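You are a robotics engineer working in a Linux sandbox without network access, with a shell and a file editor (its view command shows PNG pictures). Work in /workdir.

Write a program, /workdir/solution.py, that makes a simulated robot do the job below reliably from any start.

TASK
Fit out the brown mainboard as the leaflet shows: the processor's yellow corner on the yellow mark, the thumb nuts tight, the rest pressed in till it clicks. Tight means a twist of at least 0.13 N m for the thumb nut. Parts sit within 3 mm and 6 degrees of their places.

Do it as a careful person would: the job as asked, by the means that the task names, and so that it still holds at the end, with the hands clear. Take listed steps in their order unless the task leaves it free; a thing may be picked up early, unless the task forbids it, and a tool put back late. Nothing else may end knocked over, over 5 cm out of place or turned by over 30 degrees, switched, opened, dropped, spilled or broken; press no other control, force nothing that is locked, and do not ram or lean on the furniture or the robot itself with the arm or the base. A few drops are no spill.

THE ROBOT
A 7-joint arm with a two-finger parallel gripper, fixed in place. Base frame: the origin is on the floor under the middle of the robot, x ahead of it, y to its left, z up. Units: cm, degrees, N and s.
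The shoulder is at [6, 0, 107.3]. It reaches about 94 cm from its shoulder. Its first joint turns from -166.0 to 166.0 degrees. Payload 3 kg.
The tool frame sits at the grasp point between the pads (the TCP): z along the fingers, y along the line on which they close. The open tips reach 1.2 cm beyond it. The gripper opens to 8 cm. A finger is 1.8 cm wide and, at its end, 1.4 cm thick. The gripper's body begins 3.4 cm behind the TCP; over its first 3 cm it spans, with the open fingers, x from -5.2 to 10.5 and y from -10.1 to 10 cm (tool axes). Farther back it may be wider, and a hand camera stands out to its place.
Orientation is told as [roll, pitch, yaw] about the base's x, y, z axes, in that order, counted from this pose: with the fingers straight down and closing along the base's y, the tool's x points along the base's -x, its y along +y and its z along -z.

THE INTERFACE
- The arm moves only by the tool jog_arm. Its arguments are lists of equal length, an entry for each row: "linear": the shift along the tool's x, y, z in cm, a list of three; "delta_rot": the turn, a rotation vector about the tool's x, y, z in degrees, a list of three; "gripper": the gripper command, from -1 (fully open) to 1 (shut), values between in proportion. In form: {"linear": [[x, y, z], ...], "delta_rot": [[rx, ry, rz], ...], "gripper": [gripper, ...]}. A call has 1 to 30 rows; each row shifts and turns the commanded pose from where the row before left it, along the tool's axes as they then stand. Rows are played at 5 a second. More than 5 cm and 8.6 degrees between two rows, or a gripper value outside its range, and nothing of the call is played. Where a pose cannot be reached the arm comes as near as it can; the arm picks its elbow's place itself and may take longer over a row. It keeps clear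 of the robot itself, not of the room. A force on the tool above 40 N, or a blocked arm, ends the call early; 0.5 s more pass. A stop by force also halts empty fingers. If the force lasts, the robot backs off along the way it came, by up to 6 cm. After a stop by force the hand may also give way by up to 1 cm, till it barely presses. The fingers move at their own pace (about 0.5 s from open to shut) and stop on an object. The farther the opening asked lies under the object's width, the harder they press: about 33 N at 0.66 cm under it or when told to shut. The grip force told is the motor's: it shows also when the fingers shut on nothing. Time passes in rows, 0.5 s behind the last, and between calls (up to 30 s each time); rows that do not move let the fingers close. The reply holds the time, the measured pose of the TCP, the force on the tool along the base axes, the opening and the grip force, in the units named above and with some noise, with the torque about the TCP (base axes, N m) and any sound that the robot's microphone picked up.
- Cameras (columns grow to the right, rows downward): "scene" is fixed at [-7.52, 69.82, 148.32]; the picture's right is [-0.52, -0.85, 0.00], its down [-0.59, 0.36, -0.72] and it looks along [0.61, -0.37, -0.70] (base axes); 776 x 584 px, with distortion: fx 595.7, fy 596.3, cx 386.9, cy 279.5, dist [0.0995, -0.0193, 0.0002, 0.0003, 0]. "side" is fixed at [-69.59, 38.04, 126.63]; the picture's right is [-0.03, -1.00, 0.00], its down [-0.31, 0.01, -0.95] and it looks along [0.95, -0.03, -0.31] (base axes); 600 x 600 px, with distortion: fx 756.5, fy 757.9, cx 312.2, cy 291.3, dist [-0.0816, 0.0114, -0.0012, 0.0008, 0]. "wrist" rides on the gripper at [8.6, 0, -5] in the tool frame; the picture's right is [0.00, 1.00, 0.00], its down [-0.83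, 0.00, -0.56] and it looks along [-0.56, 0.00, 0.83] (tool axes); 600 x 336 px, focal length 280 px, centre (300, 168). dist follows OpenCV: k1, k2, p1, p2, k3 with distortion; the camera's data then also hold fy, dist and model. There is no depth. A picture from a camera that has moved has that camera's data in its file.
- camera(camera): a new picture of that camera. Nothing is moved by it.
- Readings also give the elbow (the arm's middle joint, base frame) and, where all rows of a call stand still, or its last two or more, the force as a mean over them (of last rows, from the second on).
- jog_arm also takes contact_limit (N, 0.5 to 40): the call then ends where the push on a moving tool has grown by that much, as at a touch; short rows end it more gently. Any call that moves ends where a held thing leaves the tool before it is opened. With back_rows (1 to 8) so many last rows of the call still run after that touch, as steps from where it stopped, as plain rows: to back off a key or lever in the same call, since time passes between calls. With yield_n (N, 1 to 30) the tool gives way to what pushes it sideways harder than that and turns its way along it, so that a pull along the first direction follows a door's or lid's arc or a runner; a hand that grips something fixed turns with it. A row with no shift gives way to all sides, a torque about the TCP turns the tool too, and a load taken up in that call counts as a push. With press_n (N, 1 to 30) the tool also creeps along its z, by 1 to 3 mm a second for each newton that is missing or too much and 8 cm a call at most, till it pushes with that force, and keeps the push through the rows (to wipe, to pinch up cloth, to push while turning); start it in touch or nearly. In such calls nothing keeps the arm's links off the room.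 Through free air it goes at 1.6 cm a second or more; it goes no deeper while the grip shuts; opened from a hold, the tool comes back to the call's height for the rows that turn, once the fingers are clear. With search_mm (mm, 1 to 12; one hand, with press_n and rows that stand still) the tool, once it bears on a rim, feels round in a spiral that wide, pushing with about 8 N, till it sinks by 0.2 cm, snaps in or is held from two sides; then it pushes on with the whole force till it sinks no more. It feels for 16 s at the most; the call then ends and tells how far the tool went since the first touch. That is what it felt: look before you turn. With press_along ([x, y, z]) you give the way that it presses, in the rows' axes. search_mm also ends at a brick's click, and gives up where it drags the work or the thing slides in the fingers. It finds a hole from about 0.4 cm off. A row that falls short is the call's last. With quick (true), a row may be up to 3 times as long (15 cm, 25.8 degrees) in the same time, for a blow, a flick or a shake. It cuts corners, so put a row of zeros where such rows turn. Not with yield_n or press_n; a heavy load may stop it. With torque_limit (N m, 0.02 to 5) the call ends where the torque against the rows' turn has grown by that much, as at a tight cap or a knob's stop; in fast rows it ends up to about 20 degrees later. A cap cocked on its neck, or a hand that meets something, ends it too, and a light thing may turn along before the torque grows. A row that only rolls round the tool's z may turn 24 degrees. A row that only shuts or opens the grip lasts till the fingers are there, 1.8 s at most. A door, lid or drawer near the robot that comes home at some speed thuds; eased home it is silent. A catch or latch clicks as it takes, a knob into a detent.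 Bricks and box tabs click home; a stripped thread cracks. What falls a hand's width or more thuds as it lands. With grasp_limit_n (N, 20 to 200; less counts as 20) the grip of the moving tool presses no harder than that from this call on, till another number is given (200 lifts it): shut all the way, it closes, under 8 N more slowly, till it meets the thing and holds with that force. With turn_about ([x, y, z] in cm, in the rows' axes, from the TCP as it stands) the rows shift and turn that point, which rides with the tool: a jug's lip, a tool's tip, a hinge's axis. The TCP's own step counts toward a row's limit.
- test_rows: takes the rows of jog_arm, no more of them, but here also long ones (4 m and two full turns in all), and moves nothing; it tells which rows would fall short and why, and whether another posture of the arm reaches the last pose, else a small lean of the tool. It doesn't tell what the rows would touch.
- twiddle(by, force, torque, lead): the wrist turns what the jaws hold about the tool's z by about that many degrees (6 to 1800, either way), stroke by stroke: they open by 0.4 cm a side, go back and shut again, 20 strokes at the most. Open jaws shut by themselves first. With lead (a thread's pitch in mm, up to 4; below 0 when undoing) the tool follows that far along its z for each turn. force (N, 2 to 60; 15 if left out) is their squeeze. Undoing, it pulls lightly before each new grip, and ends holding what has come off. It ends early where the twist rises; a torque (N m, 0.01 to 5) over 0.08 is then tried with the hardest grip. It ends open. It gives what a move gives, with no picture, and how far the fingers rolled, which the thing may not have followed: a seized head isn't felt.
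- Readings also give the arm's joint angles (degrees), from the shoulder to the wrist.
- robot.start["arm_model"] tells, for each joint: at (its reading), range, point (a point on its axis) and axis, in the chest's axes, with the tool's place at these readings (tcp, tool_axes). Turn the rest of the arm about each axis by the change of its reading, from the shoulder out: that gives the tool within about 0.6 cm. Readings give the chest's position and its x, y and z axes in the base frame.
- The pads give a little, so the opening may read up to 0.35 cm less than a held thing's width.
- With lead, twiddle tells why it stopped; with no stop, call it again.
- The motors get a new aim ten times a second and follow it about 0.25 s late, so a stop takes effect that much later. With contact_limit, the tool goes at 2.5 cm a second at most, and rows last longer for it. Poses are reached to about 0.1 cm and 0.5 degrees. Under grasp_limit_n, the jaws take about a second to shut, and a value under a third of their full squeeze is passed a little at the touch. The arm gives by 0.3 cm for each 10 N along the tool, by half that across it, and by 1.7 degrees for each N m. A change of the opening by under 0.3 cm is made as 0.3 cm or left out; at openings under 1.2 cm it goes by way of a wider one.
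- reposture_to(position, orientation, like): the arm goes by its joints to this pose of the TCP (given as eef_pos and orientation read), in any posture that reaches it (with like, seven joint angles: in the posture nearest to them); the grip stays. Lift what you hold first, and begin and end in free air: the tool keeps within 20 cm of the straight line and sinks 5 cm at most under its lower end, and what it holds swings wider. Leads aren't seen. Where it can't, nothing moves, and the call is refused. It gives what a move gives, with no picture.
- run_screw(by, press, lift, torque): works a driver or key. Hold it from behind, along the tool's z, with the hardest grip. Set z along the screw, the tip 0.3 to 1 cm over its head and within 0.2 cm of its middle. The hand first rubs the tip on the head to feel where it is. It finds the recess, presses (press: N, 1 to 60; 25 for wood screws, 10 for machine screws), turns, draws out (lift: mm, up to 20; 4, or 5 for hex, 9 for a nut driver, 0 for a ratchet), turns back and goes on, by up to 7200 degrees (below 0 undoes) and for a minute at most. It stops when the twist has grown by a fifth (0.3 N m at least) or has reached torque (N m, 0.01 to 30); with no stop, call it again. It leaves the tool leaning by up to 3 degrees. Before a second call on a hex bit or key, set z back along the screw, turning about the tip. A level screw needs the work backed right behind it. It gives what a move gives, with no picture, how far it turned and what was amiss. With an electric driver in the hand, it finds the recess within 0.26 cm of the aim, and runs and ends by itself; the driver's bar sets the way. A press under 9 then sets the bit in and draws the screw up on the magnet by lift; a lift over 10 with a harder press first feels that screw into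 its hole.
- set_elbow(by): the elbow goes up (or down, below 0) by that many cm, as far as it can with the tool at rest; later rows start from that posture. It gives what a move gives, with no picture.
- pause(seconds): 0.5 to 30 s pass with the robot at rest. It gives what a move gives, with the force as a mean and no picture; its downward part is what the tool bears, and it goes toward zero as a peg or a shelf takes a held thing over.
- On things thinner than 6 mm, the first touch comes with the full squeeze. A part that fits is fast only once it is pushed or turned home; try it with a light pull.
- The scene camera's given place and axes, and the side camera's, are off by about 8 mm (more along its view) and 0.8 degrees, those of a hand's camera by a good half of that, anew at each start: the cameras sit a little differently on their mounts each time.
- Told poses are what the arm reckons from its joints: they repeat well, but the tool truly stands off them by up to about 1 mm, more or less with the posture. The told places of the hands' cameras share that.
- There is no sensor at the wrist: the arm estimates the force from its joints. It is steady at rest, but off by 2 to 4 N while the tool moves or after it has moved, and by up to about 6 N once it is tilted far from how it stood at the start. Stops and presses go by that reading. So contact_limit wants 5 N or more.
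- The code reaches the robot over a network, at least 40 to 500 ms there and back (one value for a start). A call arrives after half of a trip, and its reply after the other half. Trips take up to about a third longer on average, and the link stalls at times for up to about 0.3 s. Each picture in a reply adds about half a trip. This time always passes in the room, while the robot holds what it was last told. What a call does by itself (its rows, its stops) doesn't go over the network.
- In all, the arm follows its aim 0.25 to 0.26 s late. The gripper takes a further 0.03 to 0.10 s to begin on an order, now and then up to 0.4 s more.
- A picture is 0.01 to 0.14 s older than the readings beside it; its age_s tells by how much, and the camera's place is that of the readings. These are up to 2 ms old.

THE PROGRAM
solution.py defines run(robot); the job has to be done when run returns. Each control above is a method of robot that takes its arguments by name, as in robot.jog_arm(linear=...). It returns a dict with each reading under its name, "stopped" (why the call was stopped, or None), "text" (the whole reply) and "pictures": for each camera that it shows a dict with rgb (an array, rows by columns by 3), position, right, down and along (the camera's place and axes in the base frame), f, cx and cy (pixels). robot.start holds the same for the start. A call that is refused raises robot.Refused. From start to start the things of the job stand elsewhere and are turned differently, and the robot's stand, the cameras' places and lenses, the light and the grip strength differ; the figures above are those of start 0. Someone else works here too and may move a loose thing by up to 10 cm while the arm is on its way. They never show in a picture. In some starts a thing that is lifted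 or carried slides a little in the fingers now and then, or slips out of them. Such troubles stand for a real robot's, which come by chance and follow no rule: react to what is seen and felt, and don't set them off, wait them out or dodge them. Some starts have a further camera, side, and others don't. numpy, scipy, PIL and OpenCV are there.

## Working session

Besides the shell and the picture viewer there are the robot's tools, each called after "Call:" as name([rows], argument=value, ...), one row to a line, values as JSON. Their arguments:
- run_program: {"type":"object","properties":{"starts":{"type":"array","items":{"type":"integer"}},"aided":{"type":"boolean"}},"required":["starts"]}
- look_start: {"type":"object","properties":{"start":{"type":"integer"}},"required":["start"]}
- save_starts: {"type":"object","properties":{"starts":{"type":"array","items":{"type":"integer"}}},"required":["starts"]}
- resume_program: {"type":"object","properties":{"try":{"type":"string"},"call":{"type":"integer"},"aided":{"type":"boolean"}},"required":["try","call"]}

Start 0 reads:
clock: 0.0
eef_pos: [36.11, 12.15, 108.05]
orientation: [0.0, 0.0, 0.0]
contact_force: [0.0, 0.0, 0.0]
wrist_torque: [0.0, 0.0, 0.0]
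grip_width: 7.99
finger_force: 0.0
joint angles: [57.5, -48.7, -31.0, 153.9, -24.0, 71.9, 43.7]
elbow: [-0.68, -18.4, 133.51]
chest position: [-0.0, -0.01, 107.28]
chest axes: [[1.0, 0.0, 0.0], [0.0, 1.0, 0.0], [0.0, 0.0, 1.0]]
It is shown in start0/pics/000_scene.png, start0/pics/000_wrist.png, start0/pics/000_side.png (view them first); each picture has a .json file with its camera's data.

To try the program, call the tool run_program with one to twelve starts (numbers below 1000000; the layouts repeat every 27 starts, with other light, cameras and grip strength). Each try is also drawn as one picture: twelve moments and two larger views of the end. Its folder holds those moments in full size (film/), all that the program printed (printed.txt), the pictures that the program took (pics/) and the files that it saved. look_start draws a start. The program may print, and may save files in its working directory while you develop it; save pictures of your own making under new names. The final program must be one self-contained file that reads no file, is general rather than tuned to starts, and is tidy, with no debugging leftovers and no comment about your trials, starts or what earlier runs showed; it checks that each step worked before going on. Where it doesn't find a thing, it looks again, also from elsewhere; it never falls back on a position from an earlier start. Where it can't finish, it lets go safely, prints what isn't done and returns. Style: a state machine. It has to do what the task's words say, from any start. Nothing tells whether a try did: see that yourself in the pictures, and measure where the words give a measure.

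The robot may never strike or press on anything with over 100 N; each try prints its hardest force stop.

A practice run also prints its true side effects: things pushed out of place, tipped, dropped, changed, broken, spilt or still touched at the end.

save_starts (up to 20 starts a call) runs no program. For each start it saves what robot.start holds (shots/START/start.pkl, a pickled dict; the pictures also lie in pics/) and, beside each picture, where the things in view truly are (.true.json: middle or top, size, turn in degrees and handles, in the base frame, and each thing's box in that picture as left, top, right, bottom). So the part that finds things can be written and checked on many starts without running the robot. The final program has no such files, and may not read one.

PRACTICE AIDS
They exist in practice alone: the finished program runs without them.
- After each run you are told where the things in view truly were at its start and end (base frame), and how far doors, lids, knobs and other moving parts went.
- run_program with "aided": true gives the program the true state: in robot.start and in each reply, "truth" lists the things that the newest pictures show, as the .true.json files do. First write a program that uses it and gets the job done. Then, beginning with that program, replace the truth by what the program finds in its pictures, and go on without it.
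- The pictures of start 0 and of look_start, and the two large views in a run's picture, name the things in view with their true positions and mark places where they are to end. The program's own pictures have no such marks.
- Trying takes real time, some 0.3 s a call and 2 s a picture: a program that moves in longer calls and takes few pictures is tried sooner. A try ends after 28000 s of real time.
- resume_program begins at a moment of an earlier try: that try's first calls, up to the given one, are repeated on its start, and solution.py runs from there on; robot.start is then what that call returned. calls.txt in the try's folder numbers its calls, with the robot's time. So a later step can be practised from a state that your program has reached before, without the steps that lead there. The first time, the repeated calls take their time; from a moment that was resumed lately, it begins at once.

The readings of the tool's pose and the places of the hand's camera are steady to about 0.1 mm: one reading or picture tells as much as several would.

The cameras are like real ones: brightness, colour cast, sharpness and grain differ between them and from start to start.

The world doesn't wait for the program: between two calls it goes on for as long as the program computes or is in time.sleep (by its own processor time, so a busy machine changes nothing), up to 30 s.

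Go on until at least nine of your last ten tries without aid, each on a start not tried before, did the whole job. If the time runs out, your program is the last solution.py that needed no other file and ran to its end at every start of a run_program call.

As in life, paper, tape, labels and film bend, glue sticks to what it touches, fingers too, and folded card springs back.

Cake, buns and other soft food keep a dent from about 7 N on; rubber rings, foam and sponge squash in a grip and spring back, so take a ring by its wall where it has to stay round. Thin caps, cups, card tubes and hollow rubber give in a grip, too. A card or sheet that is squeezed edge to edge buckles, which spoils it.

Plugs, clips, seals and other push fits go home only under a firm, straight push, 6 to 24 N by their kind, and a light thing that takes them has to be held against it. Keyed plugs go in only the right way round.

```bash
cd /workdir; ls -laR . | head -50; cat start0/pics/*.json; nproc; free -g; python3 -c "import cv2, scipy, numpy; print(cv2.__version__, scipy.__version__, numpy.__version__)"
```

```text
.:
total 16
drwxr-xr-x  4 agent agent 4096 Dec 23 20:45 .
drwxr-xr-x 22 root  root  4096 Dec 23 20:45 ..
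drwxr-xr-x  2 agent agent 4096 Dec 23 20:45 pics
drwxr-xr-x  3 agent agent 4096 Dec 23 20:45 start0

./pics:
total 8
drwxr-xr-x 2 agent agent 4096 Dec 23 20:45 .
drwxr-xr-x 4 agent agent 4096 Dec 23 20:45 ..

./start0:
total 12
drwxr-xr-x 3 agent agent 4096 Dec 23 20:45 .
drwxr-xr-x 4 agent agent 4096 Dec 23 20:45 ..
drwxr-xr-x 2 agent agent 4096 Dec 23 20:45 pics

./start0/pics:
total 1612
drwxr-xr-x 2 agent agent   4096 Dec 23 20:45 .
drwxr-xr-x 3 agent agent   4096 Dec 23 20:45 ..
-rw-r--r-- 1 agent agent    274 Jan  1  1970 000_scene.json
-rw-r--r-- 1 agent agent 758813 Jan  1  1970 000_scene.png
-rw-r--r-- 1 agent agent    274 Jan  1  1970 000_side.json
-rw-r--r-- 1 agent agent 578447 Jan  1  1970 000_side.png
-rw-r--r-- 1 agent agent    192 Jan  1  1970 000_wrist.json
-rw-r--r-- 1 agent agent 284027 Jan  1  1970 000_wrist.png
{"position": [-7.52, 69.82, 148.32], "right": [-0.5211, -0.8535, 0.0], "down": [-0.5945, 0.363, -0.7175], "along": [0.6124, -0.3739, -0.6965], "f": 595.7, "cx": 386.9, "cy": 279.5, "fy": 596.3, "dist": [0.0995, -0.0193, 0.0002, 0.0003, 0], "model": "radial", "age_s": 0.106}{"position": [-69.59, 38.04, 126.63], "right": [-0.0349, -0.9994, 0.0], "down": [-0.31, 0.0108, -0.9507], "along": [0.9501, -0.0331, -0.3102], "f": 756.5, "cx": 312.2, "cy": 291.3, "fy": 757.9, "dist": [-0.0816, 0.0114, -0.0012, 0.0008, 0], "model": "radial", "age_s": 0.06}{"position": [27.52, 12.07, 113.07], "right": [0.0002, 1.0, 0.001], "down": [0.8268, -0.0007, 0.5626], "along": [0.5626, 0.0007, -0.8268], "f": 280.3, "cx": 300.0, "cy": 168.0, "age_s": 0.038}2
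               total        used        free      shared  buff/cache   available
Mem:               3           0           3           0           0           3
Swap:              0           0           0
4.12.0 1.16.1 2.3.5
```

View /workdir/start0/pics/000_scene.png

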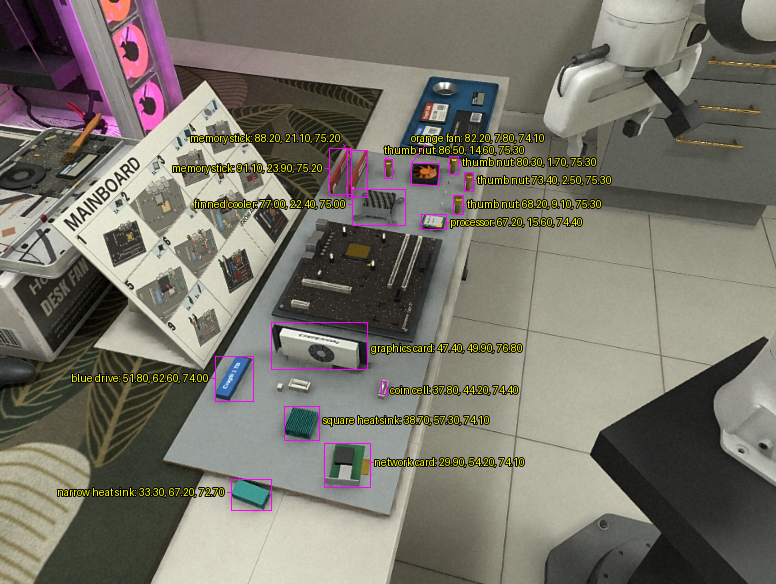

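View /workdir/start0/pics/000_wrist.png

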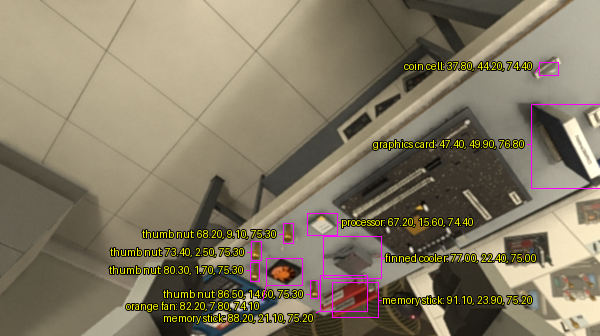

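View /workdir/start0/pics/000_side.png

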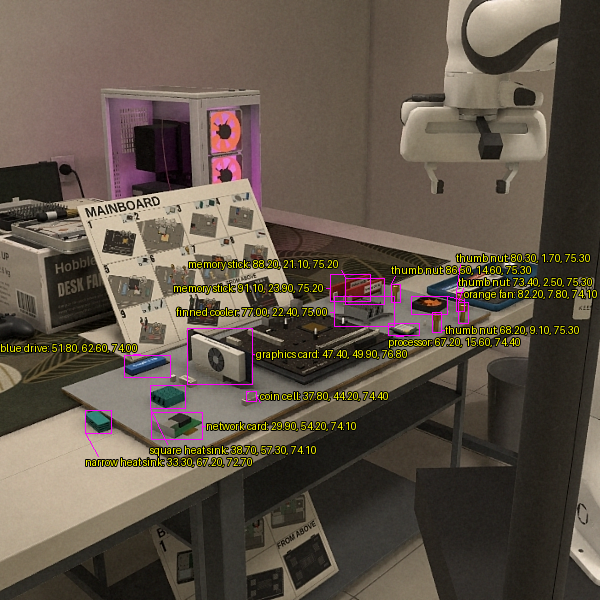

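Call:
save_starts(starts=[0,1,2,3,4,5,6,7,8,9,10,11,12,13,14,15,16,17,18,19])

```text
shots/0: start.pkl, pics/000_scene.true.json, pics/000_wrist.true.json, pics/000_side.true.json
shots/1: start.pkl, pics/000_scene.true.json, pics/000_wrist.true.json, pics/000_side.true.json
shots/2: start.pkl, pics/000_scene.true.json, pics/000_wrist.true.json, pics/000_side.true.json
shots/3: start.pkl, pics/000_scene.true.json, pics/000_wrist.true.json, pics/000_side.true.json
shots/4: start.pkl, pics/000_scene.true.json, pics/000_wrist.true.json, pics/000_side.true.json
shots/5: start.pkl, pics/000_scene.true.json, pics/000_wrist.true.json, pics/000_side.true.json
shots/6: start.pkl, pics/000_scene.true.json, pics/000_wrist.true.json, pics/000_side.true.json
shots/7: start.pkl, pics/000_scene.true.json, pics/000_wrist.true.json, pics/000_side.true.json
shots/8: start.pkl, pics/000_scene.true.json, pics/000_wrist.true.json, pics/000_side.true.json
shots/9: start.pkl, pics/000_scene.true.json, pics/000_wrist.true.json, pics/000_side.true.json
shots/10: start.pkl, pics/000_scene.true.json, pics/000_wrist.true.json, pics/000_side.true.json
shots/11: start.pkl, pics/000_scene.true.json, pics/000_wrist.true.json, pics/000_side.true.json
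shots/12: start.pkl, pics/000_scene.true.json, pics/000_wrist.true.json, pics/000_side.true.json
shots/13: start.pkl, pics/000_scene.true.json, pics/000_wrist.true.json, pics/000_side.true.json
shots/14: start.pkl, pics/000_scene.true.json, pics/000_wrist.true.json, pics/000_side.true.json
shots/15: start.pkl, pics/000_scene.true.json, pics/000_wrist.true.json, pics/000_side.true.json
shots/16: start.pkl, pics/000_scene.true.json, pics/000_wrist.true.json, pics/000_side.true.json
shots/17: start.pkl, pics/000_scene.true.json, pics/000_wrist.true.json, pics/000_side.true.json
shots/18: start.pkl, pics/000_scene.true.json, pics/000_wrist.true.json, pics/000_side.true.json
shots/19: start.pkl, pics/000_scene.true.json, pics/000_wrist.true.json, pics/000_side.true.json
```

Call:
save_starts(starts=[20,21,22,23,24,25,26,27,28,29])

```text
shots/20: start.pkl, pics/000_scene.true.json, pics/000_wrist.true.json, pics/000_side.true.json
shots/21: start.pkl, pics/000_scene.true.json, pics/000_wrist.true.json, pics/000_side.true.json
shots/22: start.pkl, pics/000_scene.true.json, pics/000_wrist.true.json, pics/000_side.true.json
shots/23: start.pkl, pics/000_scene.true.json, pics/000_wrist.true.json, pics/000_side.true.json
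shots/24: start.pkl, pics/000_scene.true.json, pics/000_wrist.true.json, pics/000_side.true.json
shots/25: start.pkl, pics/000_scene.true.json, pics/000_wrist.true.json, pics/000_side.true.json
shots/26: start.pkl, pics/000_scene.true.json, pics/000_wrist.true.json, pics/000_side.true.json
shots/27: start.pkl, pics/000_scene.true.json, pics/000_wrist.true.json, pics/000_side.true.json
shots/28: start.pkl, pics/000_scene.true.json, pics/000_wrist.true.json, pics/000_side.true.json
shots/29: start.pkl, pics/000_scene.true.json, pics/000_wrist.true.json, pics/000_side.true.json
```

```bash
cd /workdir; ls shots/0/pics; cat shots/0/pics/000_scene.true.json; echo; python3 -c "
import pickle
d=pickle.load(open('shots/0/start.pkl','rb'))
for k,v in d.items():
    if k!='pictures': print(k, v)
for k,v in d['pictures'].items(): print(k, {a:(b if a!='rgb' else b.shape) for a,b in v.items()})
"
```

```text
000_scene.json
000_scene.png
000_scene.true.json
000_side.json
000_side.png
000_side.true.json
000_wrist.json
000_wrist.png
000_wrist.true.json
{"time_s": 0.0, "things": [{"name": "processor", "centre": [67.2, 15.6, 74.4], "size": [3.8, 4.5, 0.4], "yaw": -45.0, "tilt": 0, "foot_top_z": [74.2, 74.6], "box": [421, 214, 446, 229]}, {"name": "finned cooler", "centre": [77.0, 22.4, 75.0], "size": [9.2, 9.2, 3.2], "yaw": -43.0, "tilt": 0, "foot_top_z": [73.4, 76.6], "box": [352, 189, 405, 225]}, {"name": "thumb nut", "centre": [68.2, 9.1, 75.3], "size": [1.8, 1.8, 3.8], "yaw": 65.0, "tilt": 0, "foot_top_z": [73.4, 77.2], "box": [453, 195, 463, 214]}, {"name": "thumb nut", "centre": [73.4, 2.5, 75.3], "size": [1.8, 1.8, 3.8], "yaw": -101.0, "tilt": 0, "foot_top_z": [73.4, 77.2], "box": [464, 172, 473, 191]}, {"name": "thumb nut", "centre": [86.5, 14.6, 75.3], "size": [1.8, 1.8, 3.8],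 "yaw": -43.0, "tilt": 0, "foot_top_z": [73.4, 77.2], "box": [384, 159, 392, 178]}, {"name": "thumb nut", "centre": [80.3, 1.7, 75.3], "size": [1.8, 1.8, 3.8], "yaw": -45.0, "tilt": 0, "foot_top_z": [73.4, 77.2], "box": [449, 156, 458, 174]}, {"name": "orange fan", "centre": [82.2, 7.8, 74.1], "size": [5.8, 5.8, 1.4], "yaw": -127.0, "tilt": 0, "foot_top_z": [73.4, 74.8], "box": [411, 163, 439, 185]}, {"name": "memory stick", "centre": [88.2, 21.1, 75.2], "size": [13.3, 0.6, 3.6], "yaw": -45.0, "tilt": 0, "foot_top_z": [73.4, 77.0], "box": [347, 150, 367, 197]}, {"name": "memory stick", "centre": [91.1, 23.9, 75.2], "size": [13.3, 0.6, 3.6], "yaw": -45.0, "tilt": 0, "foot_top_z": [73.4, 77.0], "box": [329, 148, 351, 194]}, {"name": "graphics card", "centre": [47.4, 49.9, 76.8], "size": [1.7, 14.7, 6.8], "yaw": -45.0, "tilt": 0, "foot_top_z": [73.4, 80.2], "box": [271, 322, 367, 369]}, {"name": "network card", "centre": [29.9, 54.2, 74.1], "size": [1.5, 5.9, 5.6], "yaw": 143.0, "tilt": 90, "foot_top_z": [73.4, 74.9], "box": [324, 443, 370, 487]}, {"name": "blue drive", "centre": [51.8, 62.6, 74.0], "size": [2.2, 8.0, 1.2], "yaw": -136.0, "tilt": 0, "foot_top_z": [73.4, 74.6], "box": [215, 356, 253, 401]}, {"name": "square heat sink", "centre": [38.7, 57.3, 74.1], "size": [3.8, 3.8, 1.5], "yaw": 46.0, "tilt": 0, "foot_top_z": [73.4, 74.9], "box": [284, 406, 319, 440]}, {"name": "narrow heat sink", "centre": [33.3, 67.2, 72.7], "size": [1.4, 4.6, 2.0], "yaw": 130.0, "tilt": 90, "foot_top_z": [72.0, 73.4], "box": [231, 479, 271, 510]}, {"name": "coin cell", "centre": [37.8, 44.2, 74.4], "size": [2.0, 0.3, 2.0], "yaw": -45.0, "tilt": 0, "foot_top_z": [73.4, 75.4], "box": [381, 381, 386, 394]}]}
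stopped None
text clock: 0.0
eef_pos: [36.11, 12.15, 108.05]
orientation: [0.0, 0.0, 0.0]
contact_force: [0.0, 0.0, 0.0]
wrist_torque: [0.0, 0.0, 0.0]
grip_width: 7.99
finger_force: 0.0
joint angles: [57.5, -48.7, -31.0, 153.9, -24.0, 71.9, 43.7]
elbow: [-0.68, -18.4, 133.51]
chest position: [-0.0, -0.01, 107.28]
chest axes: [[1.0, 0.0, 0.0], [0.0, 1.0, 0.0], [0.0, 0.0, 1.0]]
clock 0.0
eef_pos [36.11, 12.15, 108.05]
orientation [0.0, 0.0, 0.0]
contact_force [0.0, 0.0, 0.0]
wrist_torque [0.0, 0.0, 0.0]
grip_width 7.99
finger_force 0.0
joint angles [57.5, -48.7, -31.0, 153.9, -24.0, 71.9, 43.7]
elbow [-0.68, -18.4, 133.51]
chest position [-0.0, -0.01, 107.28]
chest axes [[1.0, 0.0, 0.0], [0.0, 1.0, 0.0], [0.0, 0.0, 1.0]]
arm_model {'at': [57.48, -48.67, -31.03, 153.91, -24.03, 71.91, 43.72], 'range': [[-164.0, 164.0], [-99.0, 99.0], [-164.0, 164.0], [6.0, 174.0], [-164.0, 164.0], [-33.0, 179.0], [-209.0, 119.0]], 'point': [[6.0, 0.0, 0.0], [6.0, 0.0, 0.0], [-6.76, -20.01, 20.87], [-0.66, -18.36, 26.18], [29.75, 6.04, 21.43], [29.75, 6.04, 21.43], [36.11, 12.12, 10.74]], 'axis': [[0.0, 0.0, 1.0], [-0.8432, 0.5376, 0.0], [-0.4037, -0.6332, 0.6603], [-0.5396, 0.7477, 0.3871], [0.6875, 0.6567, -0.3101], [-0.6907, 0.7231, 0.0], [0.0003, 0.0003, -1.0]], 'slides': [False, False, False, False, False, False, False], 'tcp': [36.12, 12.13, 0.74], 'tool_axes': [[-1.0, 0.0006, -0.0003], [0.0006, 1.0, 0.0003], [0.0003, 0.0003, -1.0]]}
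scene {'position': array([ -7.52,  69.82, 148.32]), 'right': array([-0.5211, -0.8535,  0.    ]), 'down': array([-0.5945,  0.363 , -0.7175]), 'along': array([ 0.6124, -0.3739, -0.6965]), 'f': 595.7, 'cx': 386.9, 'cy': 279.5, 'fy': 596.3, 'dist': array([ 0.0995, -0.0193,  0.0002,  0.0003,  0.    ]), 'model': 'radial', 'age_s': 0.106, 'rgb': (584, 776, 3)}
wrist {'position': array([ 27.52,  12.07, 113.07]), 'right': array([2.e-04, 1.e+00, 1.e-03]), 'down': array([ 8.268e-01, -7.000e-04,  5.626e-01]), 'along': array([ 5.626e-01,  7.000e-04, -8.268e-01]), 'f': 280.3, 'cx': 300.0, 'cy': 168.0, 'age_s': 0.038, 'rgb': (336, 600, 3)}
side {'position': array([-69.59,  38.04, 126.63]), 'right': array([-0.0349, -0.9994,  0.    ]), 'down': array([-0.31  ,  0.0108, -0.9507]), 'along': array([ 0.9501, -0.0331, -0.3102]), 'f': 756.5, 'cx': 312.2, 'cy': 291.3, 'fy': 757.9, 'dist': array([-0.0816,  0.0114, -0.0012,  0.0008,  0.    ]), 'model': 'radial', 'age_s': 0.06, 'rgb': (600, 600, 3)}
```

```bash
cd /workdir; mkdir -p view; python3 -c "
import cv2, numpy as np
for g in range(5):
    ims=[cv2.imread(f'shots/{s}/pics/000_scene.png') for s in range(g*6,g*6+6)]
    for i,im in enumerate(ims):
        print(im.shape,end=' ')
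        ims[i]=cv2.resize(im,(776,584))
        cv2.putText(ims[i],str(g*6+i),(10,30),0,1,(0,255,255),2)
    cv2.imwrite(f'view/scenes{g}.jpg',np.vstack([np.hstack(ims[:3]),np.hstack(ims[3:])]))
"
```

```text
(584, 776, 3) (584, 776, 3) (584, 776, 3) (584, 776, 3) (584, 776, 3) (584, 776, 3) (584, 776, 3) (584, 776, 3) (584, 776, 3) (584, 776, 3) (584, 776, 3) (584, 776, 3) (584, 776, 3) (584, 776, 3) (584, 776, 3) (584, 776, 3) (584, 776, 3) (584, 776, 3) (584, 776, 3) (584, 776, 3) (584, 776, 3) (584, 776, 3) (584, 776, 3) (584, 776, 3) (584, 776, 3) (584, 776, 3) (584, 776, 3) (584, 776, 3) (584, 776, 3) (584, 776, 3) 
```

View /workdir/view/scenes0.jpg

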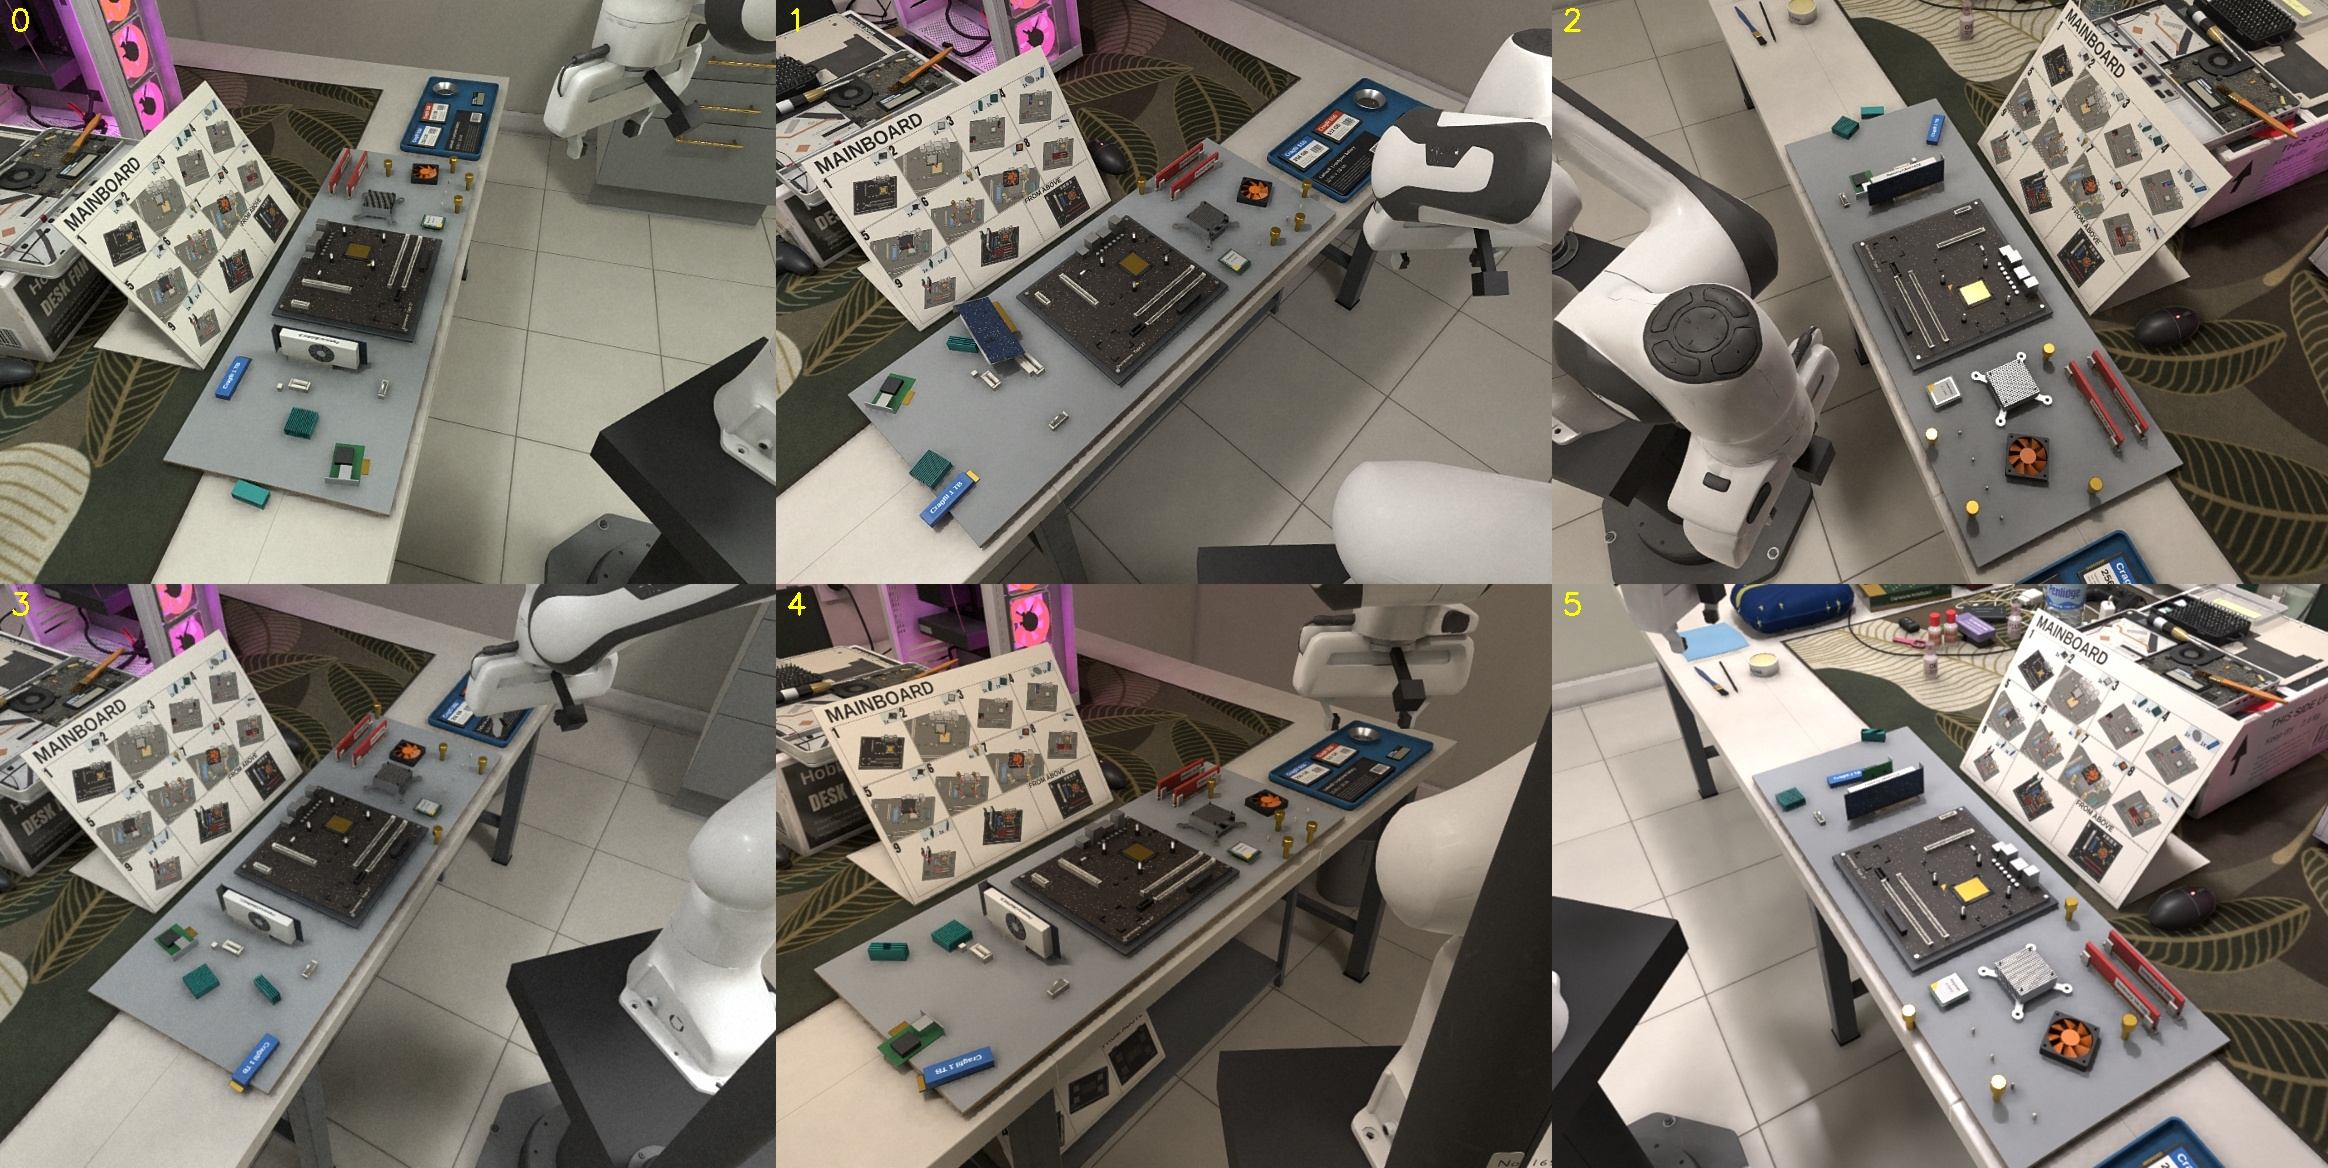

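View /workdir/view/scenes1.jpg

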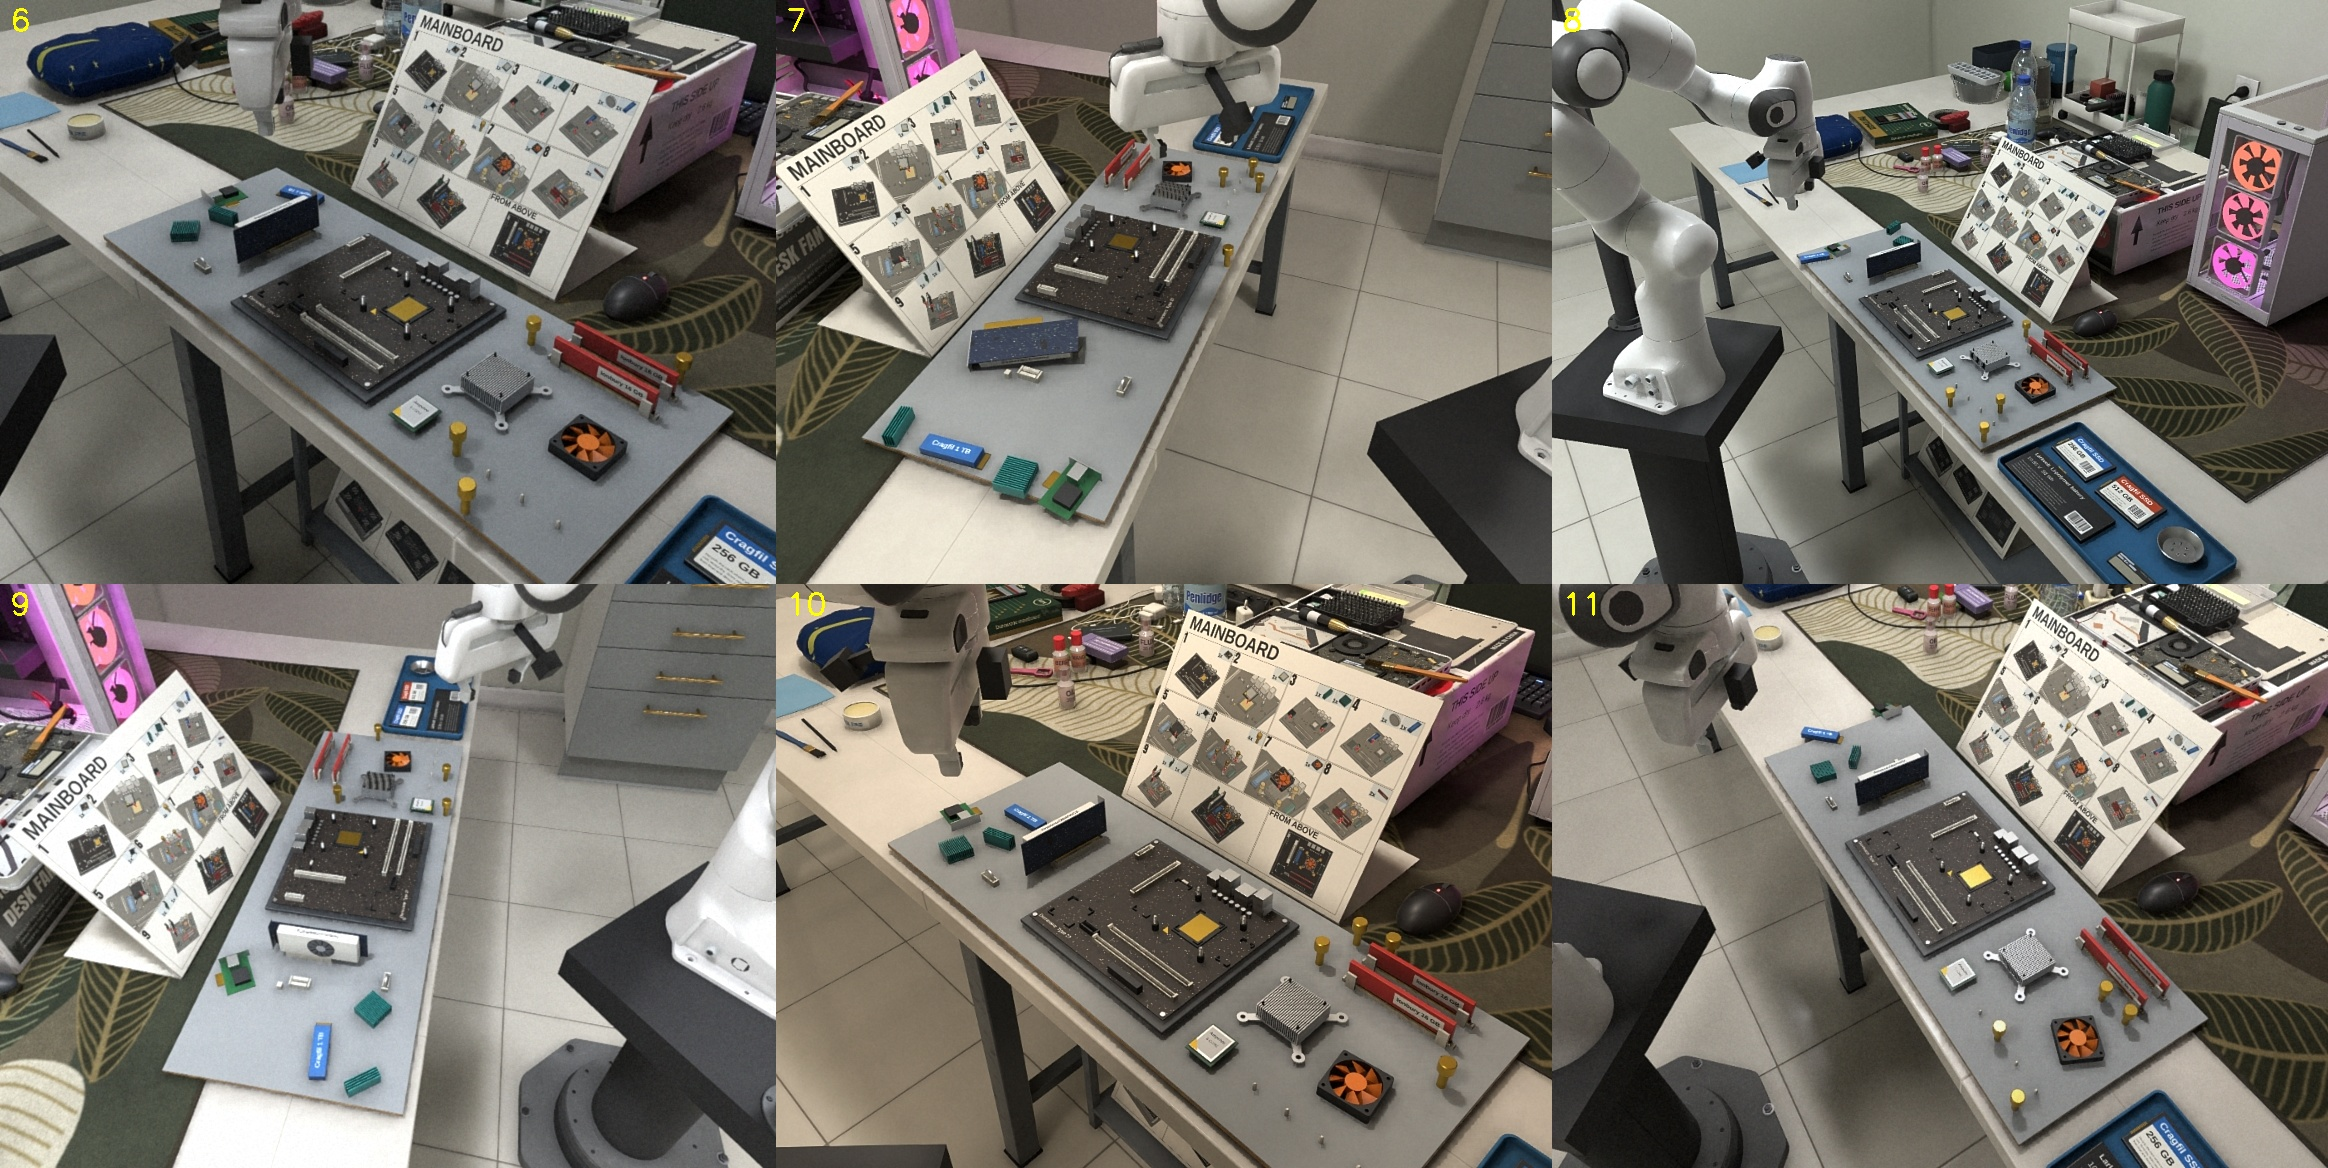

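```bash
cd /workdir; python3 -c "
import json,pickle
for s in range(30):
    T={}
    d=pickle.load(open(f'shots/{s}/start.pkl','rb'))
    print('==',s,d['eef_pos'],d['orientation'],d['chest position'],d['pictures']['scene']['position'],list(d['pictures']))
    if s in (1,2,3,27):
      for t in json.load(open(f'shots/{s}/pics/000_scene.true.json'))['things']:
        print('   ',t['name'],t['centre'],t['size'],t['yaw'],t['tilt'])
"
```

```text
== 0 [36.11, 12.15, 108.05] [0.0, 0.0, 0.0] [-0.0, -0.01, 107.28] [ -7.52  69.82 148.32] ['scene', 'wrist', 'side']
== 1 [41.4, -8.29, 100.12] [0.0, 0.1, 0.0] [0.01, 0.01, 107.3] [ -9.5   27.53 160.64] ['scene', 'wrist', 'side']
    processor [63.6, 12.0, 74.4] [3.8, 4.5, 0.4] -45.0 0
    finned cooler [72.8, 16.3, 75.0] [9.2, 9.2, 3.2] -45.0 0
    thumb nut [68.0, 4.5, 75.3] [1.8, 1.8, 3.8] -54.0 0
    thumb nut [82.0, 28.0, 75.3] [1.8, 1.8, 3.8] -102.0 0
    thumb nut [71.3, -0.4, 75.3] [1.8, 1.8, 3.8] -166.0 0
    thumb nut [80.0, -3.1, 75.3] [1.8, 1.8, 3.8] -55.0 0
    orange fan [80.9, 6.4, 74.1] [5.8, 5.8, 1.4] -18.0 0
    memory stick [84.7, 17.5, 75.2] [13.3, 0.6, 3.6] -45.0 0
    memory stick [87.5, 20.4, 75.2] [13.3, 0.6, 3.6] -45.0 0
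    graphics card [49.3, 52.0, 75.6] [1.7, 14.7, 6.8] -33.0 74
    network card [40.1, 65.3, 74.1] [1.5, 5.9, 5.6] 163.0 90
    blue drive [24.0, 54.2, 74.0] [2.2, 8.0, 1.2] -130.0 0
    square heat sink [27.9, 57.4, 74.1] [3.8, 3.8, 1.5] -122.0 0
    narrow heat sink [47.8, 56.3, 74.4] [1.4, 4.6, 2.0] 169.0 0
    coin cell [34.3, 40.7, 74.4] [2.0, 0.3, 2.0] -45.0 0
== 2 [44.05, -6.83, 98.12] [0.0, 0.1, 0.1] [-0.01, -0.01, 107.3] [ 64.91 -20.29 161.87] ['scene', 'wrist', 'side']
    processor [53.0, 15.6, 74.4] [3.8, 4.5, 0.4] -45.0 0
    finned cooler [62.2, 19.8, 75.0] [9.2, 9.2, 3.2] -45.0 0
    thumb nut [53.9, 8.0, 75.3] [1.8, 1.8, 3.8] 165.0 0
    thumb nut [65.8, 26.4, 75.3] [1.8, 1.8, 3.8] -114.0 0
    thumb nut [62.2, 0.9, 75.3] [1.8, 1.8, 3.8] 16.0 0
    thumb nut [76.5, 9.4, 75.3] [1.8, 1.8, 3.8] 110.0 0
    orange fan [67.2, 10.6, 74.1] [5.8, 5.8, 1.4] -167.0 0
    memory stick [74.1, 21.1, 75.2] [13.3, 0.6, 3.6] -45.0 0
    memory stick [76.9, 23.9, 75.2] [13.3, 0.6, 3.6] -45.0 0
    graphics card [33.3, 50.0, 76.8] [1.7, 14.7, 6.8] -45.0 0
    network card [25.6, 49.5, 74.1] [1.5, 5.9, 5.6] -48.0 90
    blue drive [32.9, 67.0, 74.0] [2.2, 8.0, 1.2] 9.0 0
    square heat sink [16.5, 60.7, 74.1] [3.8, 3.8, 1.5] -100.0 0
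    narrow heat sink [19.0, 67.9, 72.7] [1.4, 4.6, 2.0] 103.0 90
    coin cell [23.7, 44.2, 74.4] [2.0, 0.3, 2.0] -45.0 0
    laptop battery [79.2, -11.3, 72.8] [19.6, 7.4, 0.9] -44.0 0
== 3 [37.49, 13.91, 102.16] [0.0, 0.1, 0.0] [-0.0, 0.01, 107.3] [-29.39  55.12 155.22] ['scene', 'wrist', 'side']
    processor [53.0, 22.6, 74.4] [3.8, 4.5, 0.4] -45.0 0
    finned cooler [62.2, 26.9, 75.0] [9.2, 9.2, 3.2] -45.0 0
    thumb nut [60.6, 8.7, 75.3] [1.8, 1.8, 3.8] 53.0 0
    thumb nut [44.3, 23.8, 75.3] [1.8, 1.8, 3.8] 172.0 0
    thumb nut [67.0, 14.8, 75.3] [1.8, 1.8, 3.8] -126.0 0
    thumb nut [84.8, 23.8, 75.3] [1.8, 1.8, 3.8] 97.0 0
    orange fan [70.2, 21.3, 74.1] [5.8, 5.8, 1.4] -45.0 0
    memory stick [74.1, 28.1, 75.2] [13.3, 0.6, 3.6] -45.0 0
    memory stick [76.9, 31.0, 75.2] [13.3, 0.6, 3.6] -45.0 0
    graphics card [33.3, 57.0, 76.8] [1.7, 14.7, 6.8] -45.0 0
    network card [35.1, 69.9, 74.1] [1.5, 5.9, 5.6] -148.0 90
    blue drive [11.5, 61.2, 74.0] [2.2, 8.0, 1.2] 42.0 0
    square heat sink [26.1, 67.0, 74.1] [3.8, 3.8, 1.5] 24.0 0
    narrow heat sink [21.8, 57.9, 74.4] [1.4, 4.6, 2.0] -62.0 0
    coin cell [23.7, 51.3, 74.4] [2.0, 0.3, 2.0] -45.0 0
    brown mainboard [47.0, 42.1, 75.7] [26.2, 24.6, 4.6] -45.0 0
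== 4 [44.28, 0.71, 102.46] [0.0, -0.1, -0.1] [-0.01, -0.02, 107.3] [-34.74  32.7  136.52] ['scene', 'wrist', 'side']
== 5 [11.66, 50.33, 103.58] [0.0, 0.0, 0.0] [0.02, -0.0, 107.31] [ 68.18 -32.02 146.85] ['scene', 'wrist', 'side']
== 6 [42.57, 36.36, 97.63] [0.0, 0.0, 0.0] [0.0, -0.0, 107.29] [ 58.41 -54.07 136.66] ['scene', 'wrist', 'side']
== 7 [43.45, 34.09, 102.27] [0.0, -0.1, 0.0] [0.0, 0.0, 107.29] [-21.5   68.02 140.22] ['scene', 'wrist', 'side']
== 8 [19.25, 32.73, 100.89] [0.0, 0.0, -0.1] [0.0, 0.01, 107.3] [  82.   -107.99  172.82] ['scene', 'wrist', 'side']
== 9 [45.07, 16.65, 104.42] [0.0, -0.1, 0.2] [0.0, 0.0, 107.3] [-11.55  74.81 146.79] ['scene', 'wrist', 'side']
== 10 [18.01, 45.1, 105.75] [0.0, 0.0, 0.0] [0.01, -0.01, 107.3] [ 38.49 -24.66 144.45] ['scene', 'wrist', 'side']
== 11 [21.38, 32.48, 102.09] [0.0, 0.0, 0.0] [0.0, -0.01, 107.31] [ 64.81 -27.26 156.01] ['scene', 'wrist', 'side']
== 12 [39.4, 11.49, 97.89] [0.0, 0.0, 0.0] [0.01, -0.0, 107.29] [-25.98  47.12 136.73] ['scene', 'wrist', 'side']
== 13 [40.27, 7.97, 106.1] [0.0, 0.0, 0.0] [-0.0, 0.0, 107.3] [-62.92  58.76 210.87] ['scene', 'wrist', 'side']
== 14 [43.62, 0.7, 104.15] [0.0, 0.0, 0.1] [-0.01, -0.0, 107.3] [-16.08  30.14 162.45] ['scene', 'wrist', 'side']
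== 15 [18.43, 37.53, 101.6] [0.0, 0.0, -0.1] [0.0, 0.01, 107.31] [ 75.11 -32.55 160.02] ['scene', 'wrist', 'side']
== 16 [25.3, 39.26, 104.63] [-0.1, 0.1, 0.1] [-0.02, -0.01, 107.3] [ 75.83 -23.19 165.33] ['scene', 'wrist', 'side']
== 17 [44.86, -6.5, 105.3] [-0.1, 0.2, 0.1] [0.01, 0.0, 107.29] [-24.07  43.2  145.41] ['scene', 'wrist', 'side']
== 18 [16.77, 40.16, 99.09] [0.0, 0.0, 0.0] [-0.01, 0.01, 107.31] [ 61.51 -55.56 139.04] ['scene', 'wrist', 'side']
== 19 [39.46, 28.25, 99.74] [0.0, 0.0, 0.2] [0.02, -0.02, 107.3] [ 42.4  -53.21 184.3 ] ['scene', 'wrist', 'side']
== 20 [39.8, 10.06, 106.4] [0.0, 0.0, -0.1] [0.02, 0.01, 107.3] [-18.96  54.93 143.34] ['scene', 'wrist', 'side']
== 21 [46.8, 12.85, 101.03] [0.0, -0.1, 0.2] [0.0, 0.01, 107.31] [-35.26  63.04 139.67] ['scene', 'wrist', 'side']
== 22 [51.59, 2.9, 107.29] [0.0, 0.0, 0.0] [-0.01, 0.01, 107.3] [-13.9   51.7  155.33] ['scene', 'wrist', 'side']
== 23 [47.53, 21.82, 102.75] [0.0, 0.0, 0.0] [0.0, -0.01, 107.28] [-23.23  46.98 146.46] ['scene', 'wrist', 'side']
== 24 [46.92, 12.2, 104.14] [-0.1, 0.0, 0.1] [-0.02, 0.01, 107.3] [-37.13  60.96 178.1 ] ['scene', 'wrist', 'side']
== 25 [9.25, 40.12, 102.77] [0.0, 0.0, 0.1] [-0.01, 0.01, 107.3] [ 69.11 -61.69 170.17] ['scene', 'wrist', 'side']
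== 26 [43.83, 26.33, 106.5] [0.0, 0.0, 0.0] [-0.01, -0.01, 107.3] [-30.78  54.81 139.39] ['scene', 'wrist', 'side']
== 27 [26.53, 29.5, 98.79] [0.1, 0.0, -0.1] [0.01, 0.01, 107.32] [ 57.65 -40.53 149.81] ['scene', 'wrist', 'side']
    processor [67.2, 15.6, 74.4] [3.8, 4.5, 0.4] -45.0 0
    finned cooler [77.0, 22.4, 75.0] [9.2, 9.2, 3.2] -43.0 0
    thumb nut [68.2, 9.1, 75.3] [1.8, 1.8, 3.8] 66.0 0
    thumb nut [73.4, 2.6, 75.3] [1.8, 1.8, 3.8] -101.0 0
    thumb nut [86.5, 14.6, 75.3] [1.8, 1.8, 3.8] -43.0 0
    thumb nut [80.3, 1.7, 75.3] [1.8, 1.8, 3.8] -45.0 0
    orange fan [82.2, 7.8, 74.1] [5.8, 5.8, 1.4] -127.0 0
    memory stick [88.2, 21.1, 75.2] [13.3, 0.6, 3.6] -45.0 0
    memory stick [91.1, 23.9, 75.2] [13.3, 0.6, 3.6] -45.0 0
    graphics card [47.4, 50.0, 76.8] [1.7, 14.7, 6.8] -45.0 0
    network card [29.9, 54.2, 74.1] [1.5, 5.9, 5.6] 143.0 90
    blue drive [51.7, 62.7, 74.0] [2.2, 8.0, 1.2] -135.0 0
    square heat sink [38.7, 57.3, 74.1] [3.8, 3.8, 1.5] 46.0 0
    narrow heat sink [33.2, 67.2, 72.7] [1.4, 4.6, 2.0] 130.0 90
    coin cell [37.8, 44.2, 74.4] [2.0, 0.3, 2.0] -45.0 0
    brown mainboard [61.2, 35.0, 75.7] [26.2, 24.6, 4.6] -45.0 0
== 28 [33.87, 43.37, 106.01] [-0.1, 0.0, 0.1] [0.01, -0.01, 107.33] [-54.56  36.48 157.82] ['scene', 'wrist', 'side']
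== 29 [25.12, 32.52, 99.28] [0.0, 0.0, 0.0] [-0.0, 0.0, 107.32] [ 62.59 -29.09 155.45] ['scene', 'wrist', 'side']
```

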